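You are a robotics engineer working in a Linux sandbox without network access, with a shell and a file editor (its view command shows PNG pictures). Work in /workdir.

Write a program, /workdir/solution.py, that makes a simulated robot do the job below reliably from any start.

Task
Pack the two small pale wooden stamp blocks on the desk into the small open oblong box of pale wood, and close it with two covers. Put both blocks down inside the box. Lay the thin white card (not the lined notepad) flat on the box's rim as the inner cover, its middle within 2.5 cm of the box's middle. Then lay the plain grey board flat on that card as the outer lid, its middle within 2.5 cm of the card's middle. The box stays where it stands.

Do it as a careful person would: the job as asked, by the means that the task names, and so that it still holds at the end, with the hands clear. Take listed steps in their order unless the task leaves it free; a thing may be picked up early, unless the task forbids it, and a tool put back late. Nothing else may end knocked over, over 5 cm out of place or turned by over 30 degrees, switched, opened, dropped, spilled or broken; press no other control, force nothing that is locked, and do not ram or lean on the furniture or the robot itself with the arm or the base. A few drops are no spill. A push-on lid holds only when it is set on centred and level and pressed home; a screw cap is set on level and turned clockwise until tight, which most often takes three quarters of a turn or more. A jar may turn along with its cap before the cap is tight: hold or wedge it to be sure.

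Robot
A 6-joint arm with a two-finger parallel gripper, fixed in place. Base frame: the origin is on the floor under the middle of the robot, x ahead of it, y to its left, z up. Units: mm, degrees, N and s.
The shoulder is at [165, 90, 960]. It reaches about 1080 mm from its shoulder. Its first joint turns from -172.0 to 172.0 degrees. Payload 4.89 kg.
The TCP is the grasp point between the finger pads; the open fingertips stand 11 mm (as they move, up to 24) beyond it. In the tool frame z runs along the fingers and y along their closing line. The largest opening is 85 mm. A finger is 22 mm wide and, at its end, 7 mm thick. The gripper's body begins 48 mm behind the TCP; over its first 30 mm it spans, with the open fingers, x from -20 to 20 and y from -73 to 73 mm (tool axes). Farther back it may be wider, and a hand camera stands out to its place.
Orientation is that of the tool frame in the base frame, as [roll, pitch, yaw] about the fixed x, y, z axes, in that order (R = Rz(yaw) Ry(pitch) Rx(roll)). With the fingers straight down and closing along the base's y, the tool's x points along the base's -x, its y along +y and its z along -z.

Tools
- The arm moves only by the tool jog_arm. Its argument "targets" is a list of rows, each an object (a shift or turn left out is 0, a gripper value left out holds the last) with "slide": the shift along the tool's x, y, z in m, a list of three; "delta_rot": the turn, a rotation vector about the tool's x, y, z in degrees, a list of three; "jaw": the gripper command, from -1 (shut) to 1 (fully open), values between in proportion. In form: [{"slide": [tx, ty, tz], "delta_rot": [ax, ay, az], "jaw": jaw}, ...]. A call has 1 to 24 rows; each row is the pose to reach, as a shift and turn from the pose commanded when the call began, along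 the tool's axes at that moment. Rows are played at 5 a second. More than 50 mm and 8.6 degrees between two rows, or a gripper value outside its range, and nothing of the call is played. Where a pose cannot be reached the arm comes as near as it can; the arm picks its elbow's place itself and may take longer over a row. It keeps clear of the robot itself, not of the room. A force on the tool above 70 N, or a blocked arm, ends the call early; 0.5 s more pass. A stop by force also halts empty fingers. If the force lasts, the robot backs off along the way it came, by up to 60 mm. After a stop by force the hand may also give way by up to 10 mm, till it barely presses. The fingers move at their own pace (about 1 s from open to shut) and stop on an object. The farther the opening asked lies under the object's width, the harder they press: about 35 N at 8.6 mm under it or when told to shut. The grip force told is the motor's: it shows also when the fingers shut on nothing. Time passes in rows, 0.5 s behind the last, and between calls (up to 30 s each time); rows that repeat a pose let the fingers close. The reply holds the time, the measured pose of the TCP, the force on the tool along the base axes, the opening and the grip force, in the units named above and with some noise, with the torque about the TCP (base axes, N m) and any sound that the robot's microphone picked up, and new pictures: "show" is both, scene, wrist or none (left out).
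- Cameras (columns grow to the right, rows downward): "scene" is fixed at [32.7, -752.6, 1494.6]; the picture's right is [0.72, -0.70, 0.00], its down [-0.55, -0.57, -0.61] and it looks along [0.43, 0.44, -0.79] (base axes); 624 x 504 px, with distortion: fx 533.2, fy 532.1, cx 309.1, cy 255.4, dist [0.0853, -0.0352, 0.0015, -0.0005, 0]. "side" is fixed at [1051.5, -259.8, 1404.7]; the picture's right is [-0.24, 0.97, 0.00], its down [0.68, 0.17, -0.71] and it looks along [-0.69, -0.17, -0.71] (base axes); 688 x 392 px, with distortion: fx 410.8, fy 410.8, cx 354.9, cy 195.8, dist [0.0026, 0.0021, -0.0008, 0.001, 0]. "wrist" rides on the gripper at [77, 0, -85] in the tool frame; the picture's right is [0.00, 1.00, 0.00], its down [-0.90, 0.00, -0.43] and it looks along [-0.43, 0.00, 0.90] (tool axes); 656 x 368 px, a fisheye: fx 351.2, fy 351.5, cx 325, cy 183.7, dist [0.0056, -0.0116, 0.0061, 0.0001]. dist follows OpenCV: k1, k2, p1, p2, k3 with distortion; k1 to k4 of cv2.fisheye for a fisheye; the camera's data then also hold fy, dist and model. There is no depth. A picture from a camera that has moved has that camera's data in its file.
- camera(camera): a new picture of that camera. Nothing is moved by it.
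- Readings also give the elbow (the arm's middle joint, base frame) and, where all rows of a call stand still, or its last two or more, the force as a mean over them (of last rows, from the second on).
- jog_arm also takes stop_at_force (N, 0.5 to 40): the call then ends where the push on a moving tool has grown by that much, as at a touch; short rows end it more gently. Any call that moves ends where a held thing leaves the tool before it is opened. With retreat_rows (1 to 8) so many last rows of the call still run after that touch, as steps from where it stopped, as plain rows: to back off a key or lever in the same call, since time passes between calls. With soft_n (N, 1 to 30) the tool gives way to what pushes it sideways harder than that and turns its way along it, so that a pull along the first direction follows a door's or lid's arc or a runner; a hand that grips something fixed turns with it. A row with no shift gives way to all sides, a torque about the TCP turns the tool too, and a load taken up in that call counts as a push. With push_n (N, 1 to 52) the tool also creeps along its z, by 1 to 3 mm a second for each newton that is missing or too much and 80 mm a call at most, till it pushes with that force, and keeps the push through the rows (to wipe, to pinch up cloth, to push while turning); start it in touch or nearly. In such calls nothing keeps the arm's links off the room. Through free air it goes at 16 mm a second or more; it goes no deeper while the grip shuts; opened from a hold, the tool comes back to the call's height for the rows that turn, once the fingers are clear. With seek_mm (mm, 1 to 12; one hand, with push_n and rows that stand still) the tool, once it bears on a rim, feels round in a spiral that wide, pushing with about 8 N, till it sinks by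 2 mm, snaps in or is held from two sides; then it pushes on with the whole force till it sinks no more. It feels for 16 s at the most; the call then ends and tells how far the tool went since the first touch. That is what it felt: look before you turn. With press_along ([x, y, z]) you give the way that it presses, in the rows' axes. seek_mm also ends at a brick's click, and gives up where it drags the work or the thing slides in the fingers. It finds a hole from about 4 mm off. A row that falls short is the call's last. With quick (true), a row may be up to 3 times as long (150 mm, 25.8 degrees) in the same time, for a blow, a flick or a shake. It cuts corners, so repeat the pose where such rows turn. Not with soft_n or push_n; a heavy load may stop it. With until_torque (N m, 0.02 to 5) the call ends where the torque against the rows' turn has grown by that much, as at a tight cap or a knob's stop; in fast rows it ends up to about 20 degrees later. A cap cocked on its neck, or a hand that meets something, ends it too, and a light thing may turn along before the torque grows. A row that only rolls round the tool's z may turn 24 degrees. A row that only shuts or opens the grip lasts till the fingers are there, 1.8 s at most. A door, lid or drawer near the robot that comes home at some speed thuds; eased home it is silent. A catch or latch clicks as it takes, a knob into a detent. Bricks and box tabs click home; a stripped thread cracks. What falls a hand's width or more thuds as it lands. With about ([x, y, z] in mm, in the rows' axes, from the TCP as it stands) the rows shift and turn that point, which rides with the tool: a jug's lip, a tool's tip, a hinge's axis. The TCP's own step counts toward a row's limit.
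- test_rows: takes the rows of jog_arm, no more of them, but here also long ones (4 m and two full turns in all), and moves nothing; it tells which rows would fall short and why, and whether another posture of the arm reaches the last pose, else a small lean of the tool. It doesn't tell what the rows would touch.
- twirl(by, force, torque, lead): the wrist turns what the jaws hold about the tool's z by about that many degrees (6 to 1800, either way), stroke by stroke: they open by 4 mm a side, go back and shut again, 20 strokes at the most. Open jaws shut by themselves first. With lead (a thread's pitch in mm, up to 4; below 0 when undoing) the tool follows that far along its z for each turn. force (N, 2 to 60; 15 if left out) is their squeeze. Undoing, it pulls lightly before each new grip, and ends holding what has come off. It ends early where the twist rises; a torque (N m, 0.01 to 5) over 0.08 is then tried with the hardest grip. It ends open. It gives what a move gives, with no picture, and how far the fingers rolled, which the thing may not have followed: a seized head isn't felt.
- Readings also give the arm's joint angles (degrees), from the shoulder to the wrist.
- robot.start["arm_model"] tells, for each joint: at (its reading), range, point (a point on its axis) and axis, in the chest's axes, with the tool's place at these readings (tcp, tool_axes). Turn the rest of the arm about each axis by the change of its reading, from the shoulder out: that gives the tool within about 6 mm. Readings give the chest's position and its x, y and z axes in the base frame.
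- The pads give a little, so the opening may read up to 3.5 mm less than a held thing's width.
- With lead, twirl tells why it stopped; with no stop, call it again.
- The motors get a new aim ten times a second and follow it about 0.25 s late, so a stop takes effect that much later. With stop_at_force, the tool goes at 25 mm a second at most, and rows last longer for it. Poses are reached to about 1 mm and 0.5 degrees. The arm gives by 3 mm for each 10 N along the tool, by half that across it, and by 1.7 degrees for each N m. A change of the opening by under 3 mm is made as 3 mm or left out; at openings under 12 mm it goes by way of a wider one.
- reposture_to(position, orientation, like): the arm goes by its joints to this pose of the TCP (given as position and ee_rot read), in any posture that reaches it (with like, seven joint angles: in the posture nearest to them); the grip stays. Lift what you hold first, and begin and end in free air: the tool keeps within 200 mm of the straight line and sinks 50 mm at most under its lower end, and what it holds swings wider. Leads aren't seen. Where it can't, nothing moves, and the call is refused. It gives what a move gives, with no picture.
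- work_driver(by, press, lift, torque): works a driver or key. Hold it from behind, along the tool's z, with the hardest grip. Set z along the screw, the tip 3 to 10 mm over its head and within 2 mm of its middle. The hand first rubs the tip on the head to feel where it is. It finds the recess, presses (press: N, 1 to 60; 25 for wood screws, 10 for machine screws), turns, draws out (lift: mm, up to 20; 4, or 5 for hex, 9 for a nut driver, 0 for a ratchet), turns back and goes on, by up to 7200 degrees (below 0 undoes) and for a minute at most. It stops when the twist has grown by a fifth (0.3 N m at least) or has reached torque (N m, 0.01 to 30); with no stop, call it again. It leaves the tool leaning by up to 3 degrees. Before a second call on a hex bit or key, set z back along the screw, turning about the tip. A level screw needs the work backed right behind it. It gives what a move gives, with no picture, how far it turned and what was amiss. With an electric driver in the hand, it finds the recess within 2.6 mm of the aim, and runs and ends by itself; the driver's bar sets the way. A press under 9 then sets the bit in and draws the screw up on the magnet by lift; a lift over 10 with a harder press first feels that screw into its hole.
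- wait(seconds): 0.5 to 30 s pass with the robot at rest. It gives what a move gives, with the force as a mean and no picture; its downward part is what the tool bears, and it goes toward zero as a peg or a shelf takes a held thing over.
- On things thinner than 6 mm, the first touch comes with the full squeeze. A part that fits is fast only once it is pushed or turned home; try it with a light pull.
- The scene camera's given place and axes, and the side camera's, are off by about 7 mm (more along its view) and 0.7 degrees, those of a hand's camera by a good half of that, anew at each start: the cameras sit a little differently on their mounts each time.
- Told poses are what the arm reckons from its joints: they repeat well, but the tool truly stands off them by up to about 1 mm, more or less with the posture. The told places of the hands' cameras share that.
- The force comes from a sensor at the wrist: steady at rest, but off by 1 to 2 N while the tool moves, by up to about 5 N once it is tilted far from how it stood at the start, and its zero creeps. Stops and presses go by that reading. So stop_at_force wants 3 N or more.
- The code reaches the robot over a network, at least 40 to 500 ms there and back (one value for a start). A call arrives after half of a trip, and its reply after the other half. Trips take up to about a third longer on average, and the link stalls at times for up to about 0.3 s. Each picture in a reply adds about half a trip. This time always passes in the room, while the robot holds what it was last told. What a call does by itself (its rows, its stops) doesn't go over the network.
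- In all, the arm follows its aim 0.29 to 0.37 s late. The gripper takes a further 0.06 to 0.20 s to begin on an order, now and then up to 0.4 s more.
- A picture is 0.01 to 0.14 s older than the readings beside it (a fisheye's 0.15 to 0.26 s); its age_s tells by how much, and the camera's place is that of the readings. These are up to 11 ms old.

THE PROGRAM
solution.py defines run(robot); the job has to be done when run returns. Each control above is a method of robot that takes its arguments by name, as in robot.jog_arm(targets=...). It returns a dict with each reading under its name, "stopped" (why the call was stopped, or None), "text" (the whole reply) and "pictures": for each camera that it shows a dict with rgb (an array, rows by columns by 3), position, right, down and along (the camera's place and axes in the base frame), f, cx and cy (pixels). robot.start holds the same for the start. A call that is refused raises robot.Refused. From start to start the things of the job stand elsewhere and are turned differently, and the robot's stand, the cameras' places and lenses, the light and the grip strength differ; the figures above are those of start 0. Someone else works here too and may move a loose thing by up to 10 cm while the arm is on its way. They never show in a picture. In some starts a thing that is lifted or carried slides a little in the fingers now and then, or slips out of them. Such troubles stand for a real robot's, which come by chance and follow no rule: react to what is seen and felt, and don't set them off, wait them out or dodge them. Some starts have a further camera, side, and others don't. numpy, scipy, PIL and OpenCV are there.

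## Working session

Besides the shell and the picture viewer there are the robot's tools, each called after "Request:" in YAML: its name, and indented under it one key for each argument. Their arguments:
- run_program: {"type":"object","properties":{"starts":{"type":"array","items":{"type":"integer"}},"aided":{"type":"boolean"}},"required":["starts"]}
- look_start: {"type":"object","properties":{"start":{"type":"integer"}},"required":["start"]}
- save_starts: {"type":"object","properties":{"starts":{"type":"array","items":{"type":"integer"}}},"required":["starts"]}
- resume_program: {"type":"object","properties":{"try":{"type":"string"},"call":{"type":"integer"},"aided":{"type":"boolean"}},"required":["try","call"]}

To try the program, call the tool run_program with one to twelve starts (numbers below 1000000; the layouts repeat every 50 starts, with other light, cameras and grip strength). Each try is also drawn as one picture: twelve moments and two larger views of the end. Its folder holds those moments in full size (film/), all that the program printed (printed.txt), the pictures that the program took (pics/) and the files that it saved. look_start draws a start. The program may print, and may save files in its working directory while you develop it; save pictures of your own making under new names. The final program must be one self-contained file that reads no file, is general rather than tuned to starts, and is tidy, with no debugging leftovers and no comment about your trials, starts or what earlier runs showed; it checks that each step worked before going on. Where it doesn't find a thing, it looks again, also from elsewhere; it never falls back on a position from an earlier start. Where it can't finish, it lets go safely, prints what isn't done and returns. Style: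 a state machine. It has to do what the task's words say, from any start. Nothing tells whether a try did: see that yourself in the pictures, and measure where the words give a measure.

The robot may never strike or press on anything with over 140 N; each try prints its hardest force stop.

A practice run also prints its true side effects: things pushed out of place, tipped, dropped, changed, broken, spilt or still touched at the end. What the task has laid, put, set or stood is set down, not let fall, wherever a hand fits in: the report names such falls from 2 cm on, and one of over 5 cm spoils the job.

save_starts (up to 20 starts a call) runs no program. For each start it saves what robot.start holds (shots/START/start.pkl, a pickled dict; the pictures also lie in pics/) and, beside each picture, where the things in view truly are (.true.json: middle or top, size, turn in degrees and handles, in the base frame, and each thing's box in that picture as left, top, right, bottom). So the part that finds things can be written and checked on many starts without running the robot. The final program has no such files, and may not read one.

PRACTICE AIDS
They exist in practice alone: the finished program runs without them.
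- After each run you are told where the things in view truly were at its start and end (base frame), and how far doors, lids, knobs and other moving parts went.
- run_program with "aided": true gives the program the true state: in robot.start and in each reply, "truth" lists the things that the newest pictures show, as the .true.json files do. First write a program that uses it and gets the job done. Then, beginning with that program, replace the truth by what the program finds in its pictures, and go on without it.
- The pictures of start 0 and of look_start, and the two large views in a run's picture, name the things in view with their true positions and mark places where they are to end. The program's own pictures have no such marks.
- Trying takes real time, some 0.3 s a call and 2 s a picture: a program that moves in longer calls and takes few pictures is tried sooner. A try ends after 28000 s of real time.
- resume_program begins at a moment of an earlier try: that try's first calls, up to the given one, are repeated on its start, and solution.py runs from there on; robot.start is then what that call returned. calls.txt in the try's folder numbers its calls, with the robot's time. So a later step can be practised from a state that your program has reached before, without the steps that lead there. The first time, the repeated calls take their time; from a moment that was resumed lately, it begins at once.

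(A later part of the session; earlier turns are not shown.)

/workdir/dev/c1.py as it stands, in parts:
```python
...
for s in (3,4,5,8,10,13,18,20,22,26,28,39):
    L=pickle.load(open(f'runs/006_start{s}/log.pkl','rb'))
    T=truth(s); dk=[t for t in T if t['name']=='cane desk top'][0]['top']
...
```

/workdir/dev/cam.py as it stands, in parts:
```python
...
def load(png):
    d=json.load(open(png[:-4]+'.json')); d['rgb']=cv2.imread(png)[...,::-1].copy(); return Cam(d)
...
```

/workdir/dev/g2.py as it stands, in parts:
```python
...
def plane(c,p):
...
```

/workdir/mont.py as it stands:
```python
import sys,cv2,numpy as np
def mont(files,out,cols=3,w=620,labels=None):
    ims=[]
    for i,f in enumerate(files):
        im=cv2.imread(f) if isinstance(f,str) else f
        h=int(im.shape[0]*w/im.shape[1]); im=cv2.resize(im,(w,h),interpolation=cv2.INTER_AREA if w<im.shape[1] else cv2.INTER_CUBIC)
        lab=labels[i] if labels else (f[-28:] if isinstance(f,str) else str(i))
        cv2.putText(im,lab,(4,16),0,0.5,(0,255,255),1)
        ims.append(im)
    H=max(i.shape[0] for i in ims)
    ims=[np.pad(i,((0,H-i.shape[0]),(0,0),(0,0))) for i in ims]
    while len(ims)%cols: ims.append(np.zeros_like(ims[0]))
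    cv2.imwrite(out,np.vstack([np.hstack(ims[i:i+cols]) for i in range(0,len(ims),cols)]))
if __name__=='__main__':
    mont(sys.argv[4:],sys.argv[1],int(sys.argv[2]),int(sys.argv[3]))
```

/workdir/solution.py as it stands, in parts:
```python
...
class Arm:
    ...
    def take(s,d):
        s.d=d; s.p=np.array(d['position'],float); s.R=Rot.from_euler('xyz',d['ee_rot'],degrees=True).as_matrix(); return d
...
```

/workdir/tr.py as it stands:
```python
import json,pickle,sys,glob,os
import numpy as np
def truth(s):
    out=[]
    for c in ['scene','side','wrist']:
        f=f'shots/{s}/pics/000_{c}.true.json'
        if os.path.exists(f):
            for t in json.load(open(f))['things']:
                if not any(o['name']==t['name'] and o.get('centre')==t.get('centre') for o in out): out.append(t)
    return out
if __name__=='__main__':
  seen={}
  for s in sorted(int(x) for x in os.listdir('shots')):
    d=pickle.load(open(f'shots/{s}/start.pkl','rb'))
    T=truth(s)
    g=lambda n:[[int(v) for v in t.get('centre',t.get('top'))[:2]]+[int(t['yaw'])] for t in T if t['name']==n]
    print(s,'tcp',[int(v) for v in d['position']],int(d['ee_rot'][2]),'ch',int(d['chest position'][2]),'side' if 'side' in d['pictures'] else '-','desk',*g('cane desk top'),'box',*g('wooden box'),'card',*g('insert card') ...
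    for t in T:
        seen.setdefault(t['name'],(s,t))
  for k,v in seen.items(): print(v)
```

View /workdir/v/a.png

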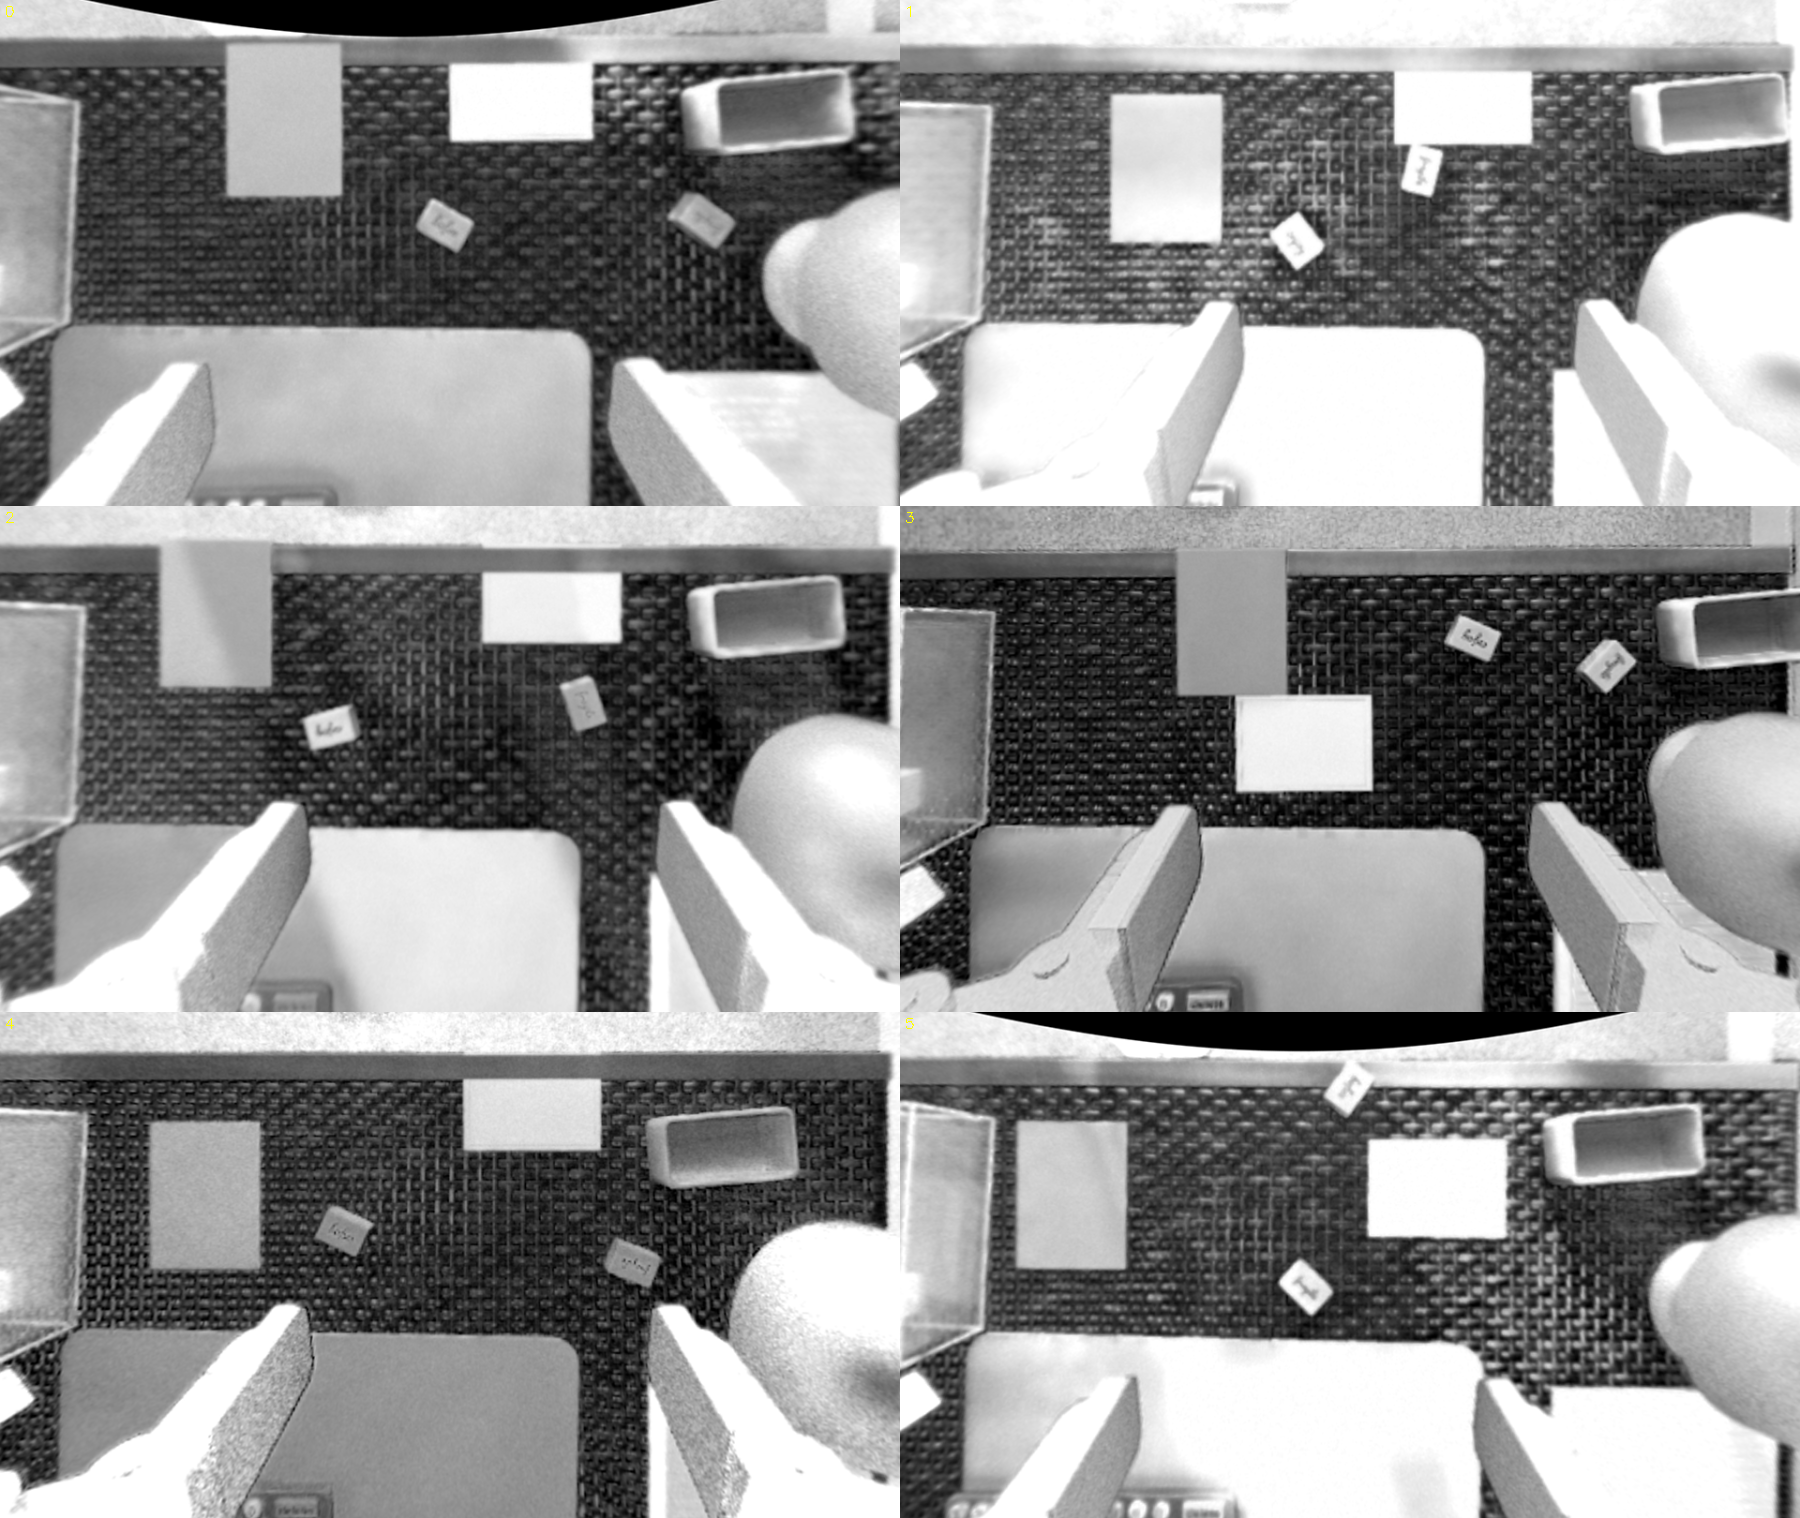

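```bash
cd /workdir; mkdir -p src
cat > src/a_head.py <<'EOF'
"""Pack two stamps into a wooden box and close it with a card and a board.

The hand camera finds the desk, the tall things on it and the things of the job by
their outlines.  The stamps are pinched from above and set down in the box.  Each
cover is slid over the desk's front edge, taken by its faces with a level hand and
laid on the box.  Lengths are in mm and angles in degrees, in the base frame.
"""
from collections import Counter
from dataclasses import dataclass, replace
from enum import Enum, auto
from itertools import product

import cv2
import numpy as np
from scipy.optimize import least_squares
from scipy.spatial.transform import Rotation

UP = np.array([0.0, 0.0, 1.0])


class Trouble(Exception):
    """A step did not work out; the job looks again and goes on from what it sees."""


# ---------------------------------------------------------------- geometry

def turn(axis, angle):
    axis = np.asarray(axis, float)
    return Rotation.from_rotvec(axis / np.linalg.norm(axis) * angle, degrees=True).as_matrix()


def heading(angle):
    return np.array([np.cos(np.radians(angle)), np.sin(np.radians(angle)), 0.0])


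def wrap(angle, period=360.0):
    return (angle + period / 2) % period - period / 2


def ramp(value, low, high):
    return np.clip((value - low) / (high - low), 0.0, 1.0)


def grid(*axes):
    return np.stack(np.meshgrid(*axes, indexing="ij"), -1).reshape(-1, len(axes))


def span(reach, step):
    count = int(reach // step)
    return step * np.arange(-count, count + 1.0)


@dataclass(frozen=True)
class Shape:
    name: str
    length: float
    width: float
    height: float


STAMP = Shape("stamp", 48.0, 34.0, 23.0)
STAMP_ON_SIDE = Shape("stamp", 48.0, 23.0, 34.0)
BOX = Shape("box", 130.0, 70.0, 50.0)
CARD = Shape("card", 148.0, 105.0, 1.0)
BOARD = Shape("board", 160.0, 120.0, 4.0)
BOX_WALL, BOX_FLOOR = 4.5, 8.0
DESK_HEIGHT = 735.0     # nominal; the hand feels for the true one
TRIM_WIDTH = 27.0       # the wooden strip along the desk's front
SHADE_RADIUS, SHADE_RIM, LAMP_HEIGHT = 83.0, 151.0, 305.0
FOOT_RADIUS, FOOT_HEIGHT = 70.0, 30.0
SORTER_HEIGHT = 410.0


@dataclass(frozen=True)
class Thing:
    """A block that stands level: its middle, the heading of its length, its underside."""
    shape: Shape
    x: float
    y: float
    yaw: float
    foot: float
    score: float = 1.0

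    @property
    def top(self):
        return self.foot + self.shape.height

    @property
    def xy(self):
        return np.array([self.x, self.y])

    def point(self, along=0.0, across=0.0, height=0.0):
        return (np.array([self.x, self.y, self.foot + height])
                + along * heading(self.yaw) + across * heading(self.yaw + 90))

    def local(self, points):
        return (points - self.point()) @ turn(UP, self.yaw)

    def lattice(self, count=2, grow=0.0):
        """Points spread evenly over the underside and the top."""
        unit = np.linspace(-1, 1, count)
        local = grid(unit * (self.shape.length / 2 + grow), unit * (self.shape.width / 2 + grow),
                     [0.0, self.shape.height])
        return local @ turn(UP, self.yaw).T + self.point()

    def distance(self, points):
        half = np.array([self.shape.length, self.shape.width, self.shape.height]) / 2
        return block_distance(np.abs(self.local(points) - half[2] * UP) - half)

    def gap_to(self, other):
        return float(np.linalg.norm(self.xy - other.xy))


def block_distance(beyond):
    """Signed distance to a block, from how far points lie beyond its faces."""
    return np.linalg.norm(np.maximum(beyond, 0), axis=-1) + np.minimum(beyond.max(-1), 0)


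@dataclass
class Desk:
    """The desk's top and front edge, and the tall things that stand on it."""
    z: float = DESK_HEIGHT
    edge_y: float = None        # where the front edge crosses x = 0
    yaw: float = 0.0            # heading of the front edge
    sorter_x: float = None      # the file sorter's face that looks at the work
    shade: np.ndarray = None    # the axes of the lamp's shade and foot
    foot: np.ndarray = None

    def depth(self, points):
        """How far points lie behind the front edge."""
        return (np.asarray(points)[..., :2] - [0.0, self.edge_y]) @ heading(self.yaw - 90)[:2]

    def point(self, x, depth, height=0.0):
        on_edge = np.array([x, self.edge_y + x * np.tan(np.radians(self.yaw)), self.z + height])
        return on_edge + depth * heading(self.yaw - 90)

    def shade_points(self):
        rings = grid(np.radians([0, 25, 50, 75]), np.radians(np.arange(0, 360, 20)))
        rise, around = rings.T
        unit = np.stack([np.cos(rise) * np.cos(around), np.cos(rise) * np.sin(around), np.sin(rise)], 1)
        return np.array([*self.shade, self.z + SHADE_RIM]) + (SHADE_RADIUS + 3) * unit

    def distance(self, points):
        """Signed distance from points to the desk, the file sorter and the lamp."""
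        depth, height = self.depth(points), points[..., 2] - self.z

        def post(axis, radius, low, high):
            out = np.linalg.norm(points[..., :2] - axis, axis=-1) - radius
            return block_distance(np.stack([out, low - height, height - high], -1))

        dome = np.linalg.norm(points - [*self.shade, self.z + SHADE_RIM], axis=-1) - SHADE_RADIUS - 3
        beside = np.linalg.norm(points[..., :2] - self.shade, axis=-1) - SHADE_RADIUS - 3
        under = block_distance(np.stack([beside, SHADE_RIM - height], -1))
        return np.minimum.reduce([
            block_distance(np.stack([-depth, height], -1)),
            block_distance(np.stack([points[..., 0] - self.sorter_x, 40 - depth, height - SORTER_HEIGHT], -1)) - 12,
            np.where(height < SHADE_RIM, under, dome),
            post(self.shade, 32, SHADE_RIM + 20, LAMP_HEIGHT),
            post(self.foot, FOOT_RADIUS, 0, FOOT_HEIGHT + 5),
            post(self.foot, 50, 0, LAMP_HEIGHT)])


EOF
cat > src/b_hand.py <<'EOF'
# ---------------------------------------------------------------- the hand's shape

JAW_OPEN = 85.0
FINGER_HALF, FINGER_THICK = 11.5, 14.0


def fingertip(opening):
    """How far the fingertips stand beyond the TCP."""
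    return np.sqrt(57.5 ** 2 - (opening / 2 - 5.7) ** 2) - 33.0


def finger_spheres(opening, side):
    """One finger's pad and its linkage as rows of (x, y, z, radius) in the tool frame."""
    face, tip = opening / 2, fingertip(opening)
    pad = [(x, side * (face + out), tip - back, 0.0)
           for back, thick in ((0, 7.0), (6, FINGER_THICK), (16, FINGER_THICK), (26, FINGER_THICK), (36, FINGER_THICK))
           for out in (0.0, thick) for x in (-FINGER_HALF, 0.0, FINGER_HALF)]
    crank = np.arccos((face - 5.7) / 57.5) - np.radians(56.7)
    knuckle = np.array([30.6 + 31.7 * np.cos(crank), -83.5 + 31.7 * np.sin(crank)])
    inner, outer = np.array([face + 10, tip - 45]), np.array([face + 26, tip - 51])
    joints = [inner, (inner + outer) / 2] + [outer + (knuckle - outer) * t for t in (0, 0.33, 0.67, 1)]
    links = [(x, side * y, z, 7.5) for y, z in joints for x in (-10.0, 10.0)]
    return np.array(pad), np.array(links)


def hand_spheres(opening):
    """Fingers, body, camera and cable block as rows of (x, y, z, radius)."""
    body = [(0, -15, -66, 21), (0, 15, -66, 21), (83, 0, -98, 24), (55, 0, -114, 12)]
    body += [(0, 0, z, 40) for z in (-100, -125, -150)]
    body += [(-48, y, z, 9) for y in (-9, 9) for z in (-86, -99, -112)]
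    return np.vstack([*finger_spheres(opening, -1), *finger_spheres(opening, 1), body])


EOF
cat > src/c_vision.py <<'EOF'
# ---------------------------------------------------------------- seeing

MAP_ORIGIN, MAP_STEP, MAP_SIZE = np.array([-200.0, -1100.0]), 1.25, (1000, 700)
SIDE_NORMALS = np.array([[1.0, 0.0], [0.0, 1.0], [-1.0, 0.0], [0.0, -1.0]])


def paleness(rgb):
    """Near 1 for white and grey, near 0.5 for the desk's cane, in any light."""
    return 1 - (rgb[..., 0] - rgb[..., 2]) / (rgb[..., 0] + 10)


def disc(diameter):
    size = int(diameter / MAP_STEP) // 2 * 2 + 1
    return cv2.getStructuringElement(cv2.MORPH_ELLIPSE, (size, size))


class View:
    """A picture of the hand camera, and the same picture laid flat on the desk's plane."""

    def __init__(self, picture, hand_parts):
        self.picture = picture
        self.rgb = np.asarray(picture["rgb"], np.float32)
        self.hand_parts = hand_parts
        self.focal = np.array([picture["f"], picture.get("fy", picture["f"])])
        self.centre = np.array([picture["cx"], picture["cy"]])
        self.lens = np.asarray(picture.get("dist", np.zeros(5)), float)
        self.fisheye = picture.get("model") == "fisheye"
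        self.seat(np.zeros(6))

    def seat(self, mount):
        """Correct the told place of the camera by a shift and a turn in its own axes."""
        told = Rotation.from_matrix([self.picture[axis] for axis in ("right", "down", "along")]).as_matrix()
        self.place = np.asarray(self.picture["position"], float) + mount[:3] @ told
        self.axes = Rotation.from_rotvec(mount[3:], degrees=True).as_matrix() @ told

    def project(self, points):
        local = (points - self.place) @ self.axes.T
        aside = np.hypot(local[..., 0], local[..., 1]) + 1e-9
        angle, k = np.minimum(np.arctan2(aside, local[..., 2]), 1.3), self.lens
        if self.fisheye:
            radius = angle * np.polyval([k[3], k[2], k[1], k[0], 1], angle ** 2)
        else:
            flat = np.tan(np.minimum(angle, 0.95))
            radius = flat * np.polyval([k[4], k[1], k[0], 1], flat ** 2)
        return local[..., :2] * (radius / aside)[..., None] * self.focal + self.centre

    def sample(self, image, points):
        pixels = self.project(points).astype(np.float32)
        flat = pixels.reshape(-1, pixels.shape[-2], 2)
        values = cv2.remap(image, flat, None, cv2.INTER_LINEAR)
        return values.reshape(points.shape[:-1] + image.shape[2:])

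    def lay_flat(self, desk):
        """Make the maps: what is in sight, how pale and how bright it is."""
        self.z = desk.z
        self.sight = np.zeros(self.rgb.shape[:2], np.float32)
        self.sight[3:-3, 3:-3] = 1
        for part in self.hand_parts + ([desk.shade_points()] if desk.shade is not None else []):
            hull = cv2.convexHull(self.project(part).round().astype(np.int32))
            cv2.fillConvexPoly(self.sight, hull, 0)
        self.sight = cv2.erode(self.sight, np.ones((5, 5)))
        columns, rows = np.meshgrid(*(np.arange(count) for count in MAP_SIZE))
        self.cells = np.dstack([np.dstack([columns, rows]) * MAP_STEP + MAP_ORIGIN, np.full(rows.shape, desk.z)])
        self.seen = self.sample(self.sight, self.cells) > 0.99
        colours = cv2.GaussianBlur(self.sample(self.rgb, self.cells), (0, 0), 0.8)
        self.pale = paleness(colours)
        self.plain = cv2.morphologyEx(self.pale, cv2.MORPH_OPEN, disc(7))
        self.bright = np.log(colours[..., 1] + 10)
        self.blue = cv2.blur(colours[..., 2], (5, 5))
        woven = self.seen & (self.plain < 0.62) & (self.plain > 0.25)
        if woven.sum() < 500:
            raise Trouble("the desk is not in the picture")
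        self.cane = float(np.median(self.plain[woven]))
        self.cane_blue = float(np.median(self.blue[woven]))
        self.not_cane = ramp(self.plain, self.cane + 0.06, self.cane + 0.16)
        self.tint = self.rgb[..., 2] - (self.cane + 0.03) * self.rgb[..., 0]

    def cell(self, points):
        """Flat indices of the map cells in which points show."""
        drop = (self.place[2] - self.z) / np.maximum(self.place[2] - points[..., 2:], 1.0)
        spot = self.place[:2] + (points[..., :2] - self.place[:2]) * drop
        index = np.clip(np.rint((spot - MAP_ORIGIN) / MAP_STEP), 0, np.array(MAP_SIZE) - 1).astype(np.int32)
        return index[..., 1] * MAP_SIZE[0] + index[..., 0]

    def shadow(self, things, grow=0.0):
        """The map cells that things cover."""
        mask = np.zeros(self.seen.shape, np.uint8)
        for thing in things:
            rows, columns = np.divmod(self.cell(thing.lattice(grow=grow)), MAP_SIZE[0])
            cv2.fillConvexPoly(mask, cv2.convexHull(np.stack([columns, rows], 1).astype(np.int32)), 1)
        return mask > 0


def outline(shape, poses, foot, eye, count):
    """Points on the four sides of a block's outline as seen from eye, and their outward normals.

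    The arrays run over (pose, side, point, xyz).  A side that faces the eye shows its
    lower edge against the ground, any other side its upper edge.
    """
    half = np.array([shape.length, shape.width]) / 2
    along = SIDE_NORMALS[:, ::-1] * (half - min(0.2 * shape.width, 10.0))
    local = (SIDE_NORMALS * half)[:, None] + along[:, None] * np.linspace(-1, 1, count)[:, None]
    cos, sin = np.cos(np.radians(poses[:, 2])), np.sin(np.radians(poses[:, 2]))
    spin = np.stack([np.stack([cos, sin], 1), np.stack([-sin, cos], 1)], 1)
    normals = (SIDE_NORMALS @ spin)[:, :, None]
    points = local[None] @ spin[:, None] + poses[:, None, None, :2]
    facing = ((eye[:2] - points) * normals).sum(-1, keepdims=True) > 0
    rubber = 2.5 if shape is STAMP else 0.0
    points = np.concatenate([points, np.where(facing, foot + rubber, foot + shape.height)], -1)
    return points, np.concatenate([normals, np.zeros_like(normals[..., :1])], -1)


def under_trim(desk, shape, points):
    """The card is so thin that it cannot be told from the strip along the desk's front."""
    if shape is not CARD:
        return np.zeros(points.shape[:-1], bool)
    return (np.abs(desk.depth(points) - TRIM_WIDTH / 2) < TRIM_WIDTH / 2 + 3) & (points[..., 2] < desk.z + 10)


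def rate(views, sights, desk, shape, poses, foot, reach):
    """From 0 to 1, how well the views show a pale block's whole outline at each pose."""
    evidence, count, pale, pale_count = (np.zeros((len(poses), 4)) for _ in range(4))
    for view, sight in zip(views, sights):
        points, normals = outline(shape, poses, foot, view.place, 7)
        inner = view.cell(points - normals * (min(reach, 2.0) if shape is BOX else reach))
        outer = view.cell(points + normals * reach)
        usable = sight.take(inner) & sight.take(outer) & ~under_trim(desk, shape, points)
        inside = view.pale.take(inner)
        on_cane = ramp(inside - view.plain.take(outer), 0.04, 0.18)
        on_pale = ramp(np.hypot(inside - view.pale.take(outer),
                                0.6 * (view.bright.take(inner) - view.bright.take(outer))), 0.025, 0.10)
        ground = view.not_cane.take(outer)
        step = (on_cane * (1 - ground) + 0.9 * on_pale * ground) * ramp(inside - view.cane, 0.06, 0.16)
        evidence += (step * usable).sum(-1)
        count += usable.sum(-1)
        if shape is not BOX:
            middle = np.column_stack([poses[:, :2], np.full(len(poses), foot + shape.height)])[:, None, None]
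            face = middle + (points - middle) * [0.7, 0.7, 0.0]
            cells = view.cell(face)
            usable = sight.take(cells) & ~under_trim(desk, shape, face)
            lit = ramp(view.blue.take(cells) / view.cane_blue, *((0.7, 1.0) if shape is BOARD else (1.0, 1.35)))
            pale += (view.not_cane.take(cells) * lit * usable).sum(-1)
            pale_count += usable.sum(-1)
    shown = count >= 2
    sides = evidence / np.maximum(count, 1)
    mean = (sides * shown).sum(1) / np.maximum(shown.sum(1), 1)
    score = (0.7 * mean + 0.3 * np.where(shown, sides, 1).min(1)) * (shown.sum(1) >= 3)
    score *= np.where(shown.all(1), 1.0, 0.92)
    if shape is not BOX:
        score *= ramp(pale.sum(1) / np.maximum(pale_count.sum(1), 1), 0.5, 0.9)
    return score


def search(views, desk, shape, spots, yaws, foot, hidden=()):
    """The best match of a shape over the given spots and headings, or None."""
    sights = [view.seen & ~view.shadow(hidden, 3.0) for view in views]
    if shape is not BOX:
        tops = np.column_stack([spots, np.full(len(spots), foot + shape.height)])
        filled, count = np.zeros(len(spots)), np.zeros(len(spots))
        size = (int(0.6 * shape.width / MAP_STEP),) * 2
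        for view, sight in zip(views, sights):
            fill = np.maximum(view.not_cane, under_trim(desk, shape, view.cells))
            cells = view.cell(tops)
            filled += cv2.blur(fill, size).take(cells) * sight.take(cells)
            count += sight.take(cells)
        spots = spots[filled > 0.75 * np.maximum(count, 1)]
    if not len(spots):
        return None

    def best(poses, reach, keep):
        scores = np.concatenate([rate(views, sights, desk, shape, part, foot, reach)
                                 for part in np.array_split(poses, len(poses) // 8000 + 1)])
        order = np.argsort(-scores)[:keep]
        return poses[order], scores[order]

    poses = np.column_stack([np.repeat(spots, len(yaws), 0), np.tile(yaws, len(spots))])
    rough, _ = best(poses, 5.5, 25)
    twist = np.degrees(2.5 / shape.length)
    nearby = grid(span(3, 1.5), span(3, 1.5), span(2 * twist, twist))
    poses, scores = best((rough[:, None] + nearby).reshape(-1, 3), 3.0, 1)
    return Thing(shape, *poses[0], foot, float(scores[0]))


def edge_marks(view, desk, thing, reach, sight):
    """Where the picture shows pieces of a thing's outline: rows of (side, x, y, z, weight)."""
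    pieces = 2 if thing.shape.name == "stamp" else 4
    points, normals = outline(thing.shape, np.array([[thing.x, thing.y, thing.yaw]]), thing.foot, view.place, pieces * 12)
    points, normals = points[0].reshape(4, pieces, 12, 3), normals[0]
    marks = []
    for side, piece in product(range(4), range(pieces)):
        line, normal = points[side, piece], normals[side, 0]
        pixels = view.project(np.array([line[0], line[-1], line[0] + normal]))
        run, off = pixels[1] - pixels[0], pixels[2] - pixels[0]
        pixel = np.linalg.norm(run) / max(abs(run[0] * off[1] - run[1] * off[0]), 1e-6)
        offsets = span(reach + 4 * pixel, pixel / 4)
        band = line + offsets[:, None, None] * normal
        if pixel > 4 or not sight.take(view.cell(band)).all() or under_trim(desk, thing.shape, line).any():
            continue
        profile = view.sample(view.tint, band).mean(1)
        fall = profile[:-10] - profile[10:]
        if view.not_cane.take(view.cell(band[-1])).mean() > 0.5:
            light = view.sample(view.rgb, band).mean((1, 2))
            fall = np.hypot(fall, 0.5 * (light[:-10] - light[10:]))
        offsets = offsets[5:-5]
        peak = int(np.argmax(np.where(np.abs(offsets) <= reach, fall, -np.inf)))
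        if fall[peak] < 8 or fall[peak] < fall[peak - 1:peak + 2].max():
            continue
        near = slice(max(peak - 5, 0), peak + 6)
        weights = np.maximum(fall[near] - 0.6 * fall[peak], 0)
        shift = weights @ offsets[near] / weights.sum()
        marks.append([side, *(line.mean(0) + shift * normal), min(fall[peak] / 25, 1.0) / (0.3 + 0.4 * pixel)])
    return np.array(marks).reshape(-1, 5)


def outline_misses(thing, sides, points):
    """How far points lie outside the named sides of a thing."""
    normals = SIDE_NORMALS[sides.astype(int)]
    half = np.abs(normals) @ [thing.shape.length / 2, thing.shape.width / 2]
    return (thing.local(points)[:, :2] * normals).sum(1) - half


def moved(thing, change):
    return replace(thing, x=thing.x + change[0], y=thing.y + change[1], yaw=thing.yaw + change[2])


def sharpen(views, desk, thing, hidden=()):
    """Fit a roughly known thing to the edges in the pictures."""
    sights = [view.seen & ~view.shadow(hidden, 3.0) for view in views]
    for reach in (4.0, 2.5):
        marks = np.vstack([edge_marks(view, desk, thing, reach, sight) for view, sight in zip(views, sights)])
        if len(marks) < 4:
            break

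        def misses(change):
            fit = outline_misses(moved(thing, change[:3]), marks[:, 0], marks[:, 1:4]) - change[3]
            return np.concatenate([fit * marks[:, 4], change * [0.2, 0.2, 0.2, 1.5]])

        thing = moved(thing, least_squares(misses, np.zeros(4), loss="cauchy").x)
    return thing


def calibrate(views, desk, things, mount, reach):
    """Find the camera's true seat: the one with which all views agree on the things' outlines."""
    marks = []
    for view, (index, thing) in product(views, enumerate(things)):
        taller = [other for other in things if other.top > thing.top]
        found = edge_marks(view, desk, thing, reach, view.seen & ~view.shadow(taller, 4.0))
        marks.append((view, index, found, (found[:, 1:4] - view.place) @ view.axes.T))

    def misses(values):
        for view in views:
            view.seat(values[:6])
        changes = values[6:].reshape(-1, 4)
        parts = [values[:6] / [3.0, 3.0, 3.0, 0.4, 0.4, 0.4], (changes * [0.05, 0.05, 0.05, 1.5]).ravel()]
        for view, index, found, rays in marks:
            rays = rays @ view.axes
            points = view.place + rays * ((found[:, 3] - view.place[2]) / rays[:, 2])[:, None]
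            fit = outline_misses(moved(things[index], changes[index]), found[:, 0], points) - changes[index, 3]
            parts.append(fit * found[:, 4])
        return np.concatenate(parts)

    values = least_squares(misses, np.concatenate([mount, np.zeros(4 * len(things))]), loss="soft_l1", f_scale=0.7).x
    for view in views:
        view.seat(values[:6])
    return values[:6], [moved(thing, change) for thing, change in zip(things, values[6:].reshape(-1, 4))]


def find_edge(views, z):
    """The desk's front edge as (y at x = 0, heading): cane, then the strip, then the floor."""
    xs, ys, best = np.arange(100.0, 700.0, 4.0), np.arange(-700.0, -270.0, 1.0), (0.0, None)
    for yaw in span(8, 0.25):
        points = np.dstack(np.broadcast_arrays(xs, ys[:, None] + (xs - 400) * np.tan(np.radians(yaw)), z))
        inner, outer, count = np.zeros((3, len(ys)))
        for view in views:
            cells = [view.cell(points + [0, shift, 0]) for shift in (-TRIM_WIDTH - 3, -TRIM_WIDTH + 3, -3, 3)]
            usable = view.seen.take(cells[0]) & view.seen.take(cells[3])
            cane, strip, lip, floor = (view.plain.take(cell) for cell in cells)
            shade = view.bright.take(cells[2]) - view.bright.take(cells[3])
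            inner += (np.clip(strip - cane, -0.2, 0.2) * usable).sum(1)
            outer += (np.clip(floor - lip + 0.3 * shade, -0.3, 0.3) * usable).sum(1)
            count += usable.sum(1)
        scores = np.sqrt(np.maximum(inner, 0) * np.maximum(outer, 0)) / np.maximum(count, 100)
        scores = np.convolve(scores, np.ones(5) / 5, "same")
        if scores.max() > best[0]:
            best = scores.max(), (ys[scores.argmax()] - 400 * np.tan(np.radians(yaw)), yaw)
    return best[1] if best[0] > 0.04 else None


def find_lamp_part(views, spots, radius, z):
    """The axis of a round, black part of the lamp whose widest ring lies at height z."""
    ring = np.array([heading(angle) for angle in range(0, 360, 12)])
    blacks = []
    for view in views:
        black = ramp(paleness(view.rgb), 0.68, 0.78) * ramp(-view.rgb[..., 1], -150, -110)
        blacks.append(cv2.GaussianBlur(black.astype(np.float32), (0, 0), 1.0))
    for gap in (9.0, 3.0):
        middles = np.column_stack([spots, np.full(len(spots), z)])[:, None]
        total, count = np.zeros((2, len(spots)))
        for view, black in zip(views, blacks):
            inner, outer = middles + (radius - gap) * ring, middles + (radius + gap) * ring
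            usable = view.sample(view.sight, outer) > 0.99
            inside, outside = view.sample(black, inner), view.sample(black, outer)
            core = view.sample(black, middles + 0.6 * radius * ring)
            total += ((inside * (1 - outside) - (1 - inside) * 0.5 - (1 - core) * 0.3) * usable).sum(1)
            count += usable.sum(1)
        scores = total / np.maximum(count, 15 * len(views))
        axis, score = spots[scores.argmax()], scores.max()
        spots = axis + grid(span(12, 1.5), span(12, 1.5))
    return axis if score > 0.1 else None


def find_sorter(views, desk, covers):
    """The x at which the flat desk ends toward the file sorter."""
    xs = np.arange(-190.0, 400.0, 2.0)
    points = np.array([[desk.point(x, depth) for depth in range(100, 270, 4)] for x in xs])
    flat, count = np.zeros((2, len(xs)))
    for view in views:
        cells = view.cell(points)
        bare = (view.not_cane < 0.5) | view.shadow(covers, 3.0)
        flat += (bare & view.seen).take(cells).sum(1)
        count += view.seen.take(cells).sum(1)
    votes = np.where(count > 10, flat / np.maximum(count, 1) - 0.5, -0.5)
    return float(xs[np.argmin(np.cumsum(votes))]) + 6.0


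EOF
cat > dev/p1.py <<'EOF'
import sys,time,pickle; sys.path.insert(0,'.')
from tr import truth
exec(''.join(open('src/'+f).read() for f in ('a_head.py','b_hand.py','c_vision.py')))
def parts(p,R,w,pad=6):
    out=[]
    for side in (-1,1):
        for sp in finger_spheres(w,side):
            pts=(sp[:,None,:3]+(sp[:,None,3:]+pad)*np.vstack([np.eye(3),-np.eye(3)])).reshape(-1,3)
            out.append(pts@R.T+p)
    return out
def err(t,T):
    nm={'card':'insert card','board':'cover board','box':'wooden box','stamp':'wooden stamp'}[t.shape.name]
    c=min((u for u in T if u['name']==nm),key=lambda u:np.hypot(u['centre'][0]-t.x,u['centre'][1]-t.y))
    return '%s %.2f(%.1f %.1f %.1f)'%(t.shape.name,t.score,t.x-c['centre'][0],t.y-c['centre'][1],wrap(t.yaw-c['yaw']-(90 if t.shape is BOARD else 0),180))
for s in [int(a) for a in sys.argv[1:]] or (3,4,5,8,10,13,18,20,22,26,28,39):
    t0=time.time()
    L=pickle.load(open(f'runs/006_start{s}/log.pkl','rb')); T=truth(s); dk=[t for t in T if t['name']=='cane desk top'][0]['top']
    V=[View(l[3]['pictures']['wrist'],parts(l[1],l[2],85)) for l in L]
    desk=Desk()
    for v in V: v.lay_flat(desk)
    desk.edge_y,desk.yaw=find_edge(V[:2],desk.z)
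    sp=np.array([desk.point(x,d)[:2] for x in range(300,950,8) for d in range(60,500,8)])
    desk.shade=find_lamp_part(V[:3],sp,SHADE_RADIUS,desk.z+SHADE_RIM)
    for v in V: v.lay_flat(desk)
    sp=desk.shade+grid(span(130,8),span(130,8))
    desk.foot=find_lamp_part(V[:3],sp,FOOT_RADIUS,desk.z+FOOT_HEIGHT/2)
    t1=time.time()
    S=V[:2]
    area=lambda x0,x1,d0,d1,st:np.array([desk.point(x,d)[:2] for x in np.arange(x0,x1,st) for d in np.arange(d0,d1,st)])
    box=search(S,desk,BOX,area(300,900,30,300,6),np.arange(0,180,6.),desk.z)
    card=search(S,desk,CARD,area(0,800,0,300,6),np.arange(0,180,5.),desk.z,[box])
    board=search(S,desk,BOARD,area(0,800,0,300,6),np.arange(0,180,5.),desk.z,[box])
    desk.sorter_x=find_sorter(S,desk,[card,board])
    st=[]
    for k in range(3):
        st.append(search(S,desk,STAMP,area(desk.sorter_x+20,850,5,520,5),np.arange(0,180,12.),desk.z,[box]+st))
    t2=time.time()
    print(s,'edge %.1f %.2f'%(desk.edge_y+400*np.tan(np.radians(desk.yaw))-dk[1]-332,desk.yaw),'shade',desk.shade-[dk[0]+586,dk[1]+101],'foot',None if desk.foot is None else desk.foot-[dk[0]+665,dk[1]+75],'sorter',desk.sorter_x-dk[0],'t %.1f %.1f'%(t1-t0,t2-t1))
    th=[box,card,board]+st
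    print('    ',*[err(t,T) for t in th])
    th=th[:5]; m=np.zeros(6)
    for reach in (7,3,2):
        m,th=calibrate(V,desk,th,m,reach)
        for v in V: v.lay_flat(desk)
    print('    ',*[err(t,T) for t in th],np.round(m,1),'t %.1f'%(time.time()-t2))
EOF
python3 dev/p1.py
```

```text
3 edge 10.0 0.25 shade [16.02974099  2.02069264] foot [9.02974099 1.02069264] sorter -116.0 t 3.0 6.4
     box 0.72(14.4 9.5 -0.1) card 0.86(3.8 2.5 0.0) board 0.91(-1.1 4.4 0.9) stamp 0.98(3.4 2.6 0.0) stamp 0.96(12.9 7.3 1.0) stamp 0.75(-325.3 -305.3 -60.0)
     box 0.72(2.2 1.5 0.4) card 0.86(0.3 -0.6 0.4) board 0.91(0.2 -1.1 0.2) stamp 0.98(0.5 -0.2 0.6) stamp 0.96(1.5 0.6 -0.1) [-2.3  1.7 15.5  0.1 -0.1 -0.2] t 3.2
4 edge 3.0 0.50 shade [12.55946238 -2.44276845] foot [ 5.55946238 -3.44276845] sorter -108.0 t 3.0 6.3
     box 0.70(15.5 3.0 -0.1) card 0.93(4.4 -3.2 0.0) board 0.97(1.9 -1.5 0.0) stamp 0.93(7.8 1.4 1.0) stamp 0.91(8.2 4.5 0.0) stamp 0.79(-264.0 -364.5 85.0)
     box 0.70(0.1 -0.1 0.1) card 0.93(-1.0 -0.4 -0.1) board 0.97(-1.1 0.1 -0.1) stamp 0.93(-0.8 -0.3 0.3) stamp 0.91(-0.9 -0.1 0.2) [-2.2 -2.3  8.3  0.1  0.4 -0.3] t 3.3
5 edge 0.0 0.00 shade [0.5 1.5] foot [-5.   3.5] sorter -104.0 t 3.0 6.9
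     box 0.80(2.5 2.0 -1.2) card 0.92(0.0 2.0 1.9) board 0.99(2.0 0.0 -0.9) stamp 1.00(1.5 0.0 1.0) stamp 0.92(2.0 -0.5 -3.0) stamp 0.78(-217.0 -305.0 -5.0)
     box 0.80(1.4 0.3 0.1) card 0.92(0.6 -1.2 0.2) board 0.99(0.5 -0.7 -0.1) stamp 1.00(0.6 -0.4 0.1) stamp 0.92(0.7 -0.1 1.0) [-0.5  0.3 -1.7  0.1  0.  -0. ] t 3.0
8 edge 21.0 3.75 shade [4.52803863 0.49337039] foot [-2.47196137  0.99337039] sorter -122.0 t 2.8 7.1
     box 0.69(31.3 3.3 -0.1) card 0.78(1.2 -0.6 1.0) board 0.94(0.4 2.5 0.0) stamp 1.00(0.9 2.0 0.0) stamp 0.96(2.3 2.5 -3.0) stamp 0.76(-341.9 -272.7 3.0)
     box 0.69(28.9 3.9 -0.2) card 0.78(-1.7 0.8 -0.0) board 0.94(-1.7 1.3 -0.1) stamp 1.00(-1.7 1.2 0.6) stamp 0.96(-1.5 1.1 0.2) [-2.9 -1.1  1.7  0.2 -0.  -0.1] t 3.3
10 edge 20.0 3.50 shade [-2.62737972  3.9300298 ] foot [-3.62737972  8.9300298 ] sorter -120.0 t 3.0 7.0
     box 0.69(63.9 -177.8 -74.8) card 0.82(-1.5 3.4 1.9) board 0.92(-3.0 6.9 0.0) stamp 1.00(-3.5 7.0 2.0) stamp 0.97(-6.1 6.5 -0.0) stamp 0.78(-130.5 -286.0 -21.0)
     box 0.69(66.1 -185.0 -73.5) card 0.82(1.3 0.2 -0.2) board 0.92(0.5 1.2 -0.3) stamp 1.00(1.4 0.8 -0.6) stamp 0.97(1.3 0.8 0.1) [ 4.7  5.3  1.6 -0.1 -0.   0. ] t 3.2Traceback (most recent call last):
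  File "/workdir/dev/p1.py", line 25, in <module>
    sp=desk.shade+grid(span(130,8),span(130,8))
       ~~~~~~~~~~^~~~~~~~~~~~~~~~~~~~~~~~~~~~~~
TypeError: unsupported operand type(s) for +: 'NoneType' and 'float'
```

```bash
cd /workdir; ls src dev; cat > dev/common.py <<'EOF'
import sys,time,pickle,glob,os; sys.path.insert(0,'.')
from tr import truth
from mont import mont
exec(''.join(open(f).read() for f in sorted(glob.glob('src/[a-z]_*.py'))))
def parts(p,R,w,pad=6):
    out=[]
    for side in (-1,1):
        for sp in finger_spheres(w,side):
            pts=(sp[:,None,:3]+(sp[:,None,3:]+pad)*np.vstack([np.eye(3),-np.eye(3)])).reshape(-1,3)
            out.append(pts@R.T+p)
    return out
NAMES={'card':'insert card','board':'cover board','box':'wooden box','stamp':'wooden stamp'}
def err(t,T):
    if t is None: return 'None'
    c=min((u for u in T if u['name']==NAMES[t.shape.name]),key=lambda u:np.hypot(u['centre'][0]-t.x,u['centre'][1]-t.y))
    return '%s %.2f(%.1f %.1f %.1f)'%(t.shape.name,t.score,t.x-c['centre'][0],t.y-c['centre'][1],wrap(t.yaw-c['yaw']-(90 if t.shape is BOARD else 0),180))
def survey_views(s):
    L=pickle.load(open(f'runs/006_start{s}/log.pkl','rb'))
    return [View(l[3]['pictures']['wrist'],parts(l[1],l[2],85)) for l in L]
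EOF
cat > dev/d1.py <<'EOF'
exec(open('dev/common.py').read())
ims=[]
for s in (8,10,13):
    V=survey_views(s); desk=Desk(); dk=[t for t in truth(s) if t['name']=='cane desk top'][0]['top']
    for v in V[:2]:
        v.lay_flat(desk)
        g=np.clip((v.plain-0.35)*400,0,255).astype(np.uint8); im=cv2.cvtColor(g,cv2.COLOR_GRAY2BGR); im[~v.seen]=(90,0,0)
        ims.append(im[::-1][50:550,100:950].copy())
        ys=dk[1]+332+np.arange(-40,16,4.); P=np.dstack(np.broadcast_arrays(np.arange(100,700,4.),ys[:,None],735.)); c=v.cell(P)
        print(s,round(v.cane,2),np.round(np.median(v.plain.take(c),1)*100).astype(int),np.round(np.median(v.bright.take(c),1),1))
    print('lamp px',V[1].sample(V[1].rgb,np.array([[dk[0]+586+a,dk[1]+101,900.] for a in (-70,-40,0)])).round())
mont(ims,'v/a.png',2,800)
EOF
python3 dev/d1.py
```

```text
dev:
c1.py
cam.py
e1.py
e2.py
e3.py
e4.py
explib.py
g1.py
g2.py
p1.py

src:
a_head.py
b_hand.py
c_vision.py
8 0.52 [57 58 58 57 65 66 66 65 65 65 70 74 80 95] [5.2 5.2 5.2 5.2 5.2 5.3 5.3 5.3 5.3 5.3 5.4 5.4 5.2 4.8]
8 0.53 [ 58  59  64  62  66  68  68  68  67  67  72  87 100 100] [5.1 5.1 5.2 5.  5.2 5.2 5.3 5.2 5.2 5.2 5.3 5.  4.8 4.7]
lamp px [[58. 50. 48.]
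 [65. 61. 61.]
 [67. 64. 65.]]
10 0.49 [60 53 54 54 54 63 64 64 64 63 63 69 76 74] [5.2 5.1 5.  5.1 5.1 5.2 5.3 5.3 5.3 5.2 5.2 5.3 5.4 5.4]
10 0.5 [61 58 56 58 55 64 65 65 65 64 65 72 83 92] [5.1 5.  5.  5.  4.9 5.2 5.2 5.2 5.2 5.2 5.2 5.3 4.9 4.7]
lamp px [[72. 59. 54.]
 [85. 77. 75.]
 [80. 71. 70.]]
13 0.45 [47 44 46 47 48 62 65 66 65 64 66 72 76 76] [5.2 5.1 5.2 5.2 5.2 5.3 5.4 5.4 5.4 5.4 5.4 5.4 5.5 5.4]
13 0.44 [46 44 47 46 57 68 68 67 66 66 72 77 79 80] [5.1 5.1 5.2 5.1 5.3 5.4 5.4 5.4 5.4 5.4 5.4 5.2 4.9 5. ]
lamp px [[ 79.  61.  55.]
 [107.  88.  83.]
 [ 91.  76.  73.]]
```

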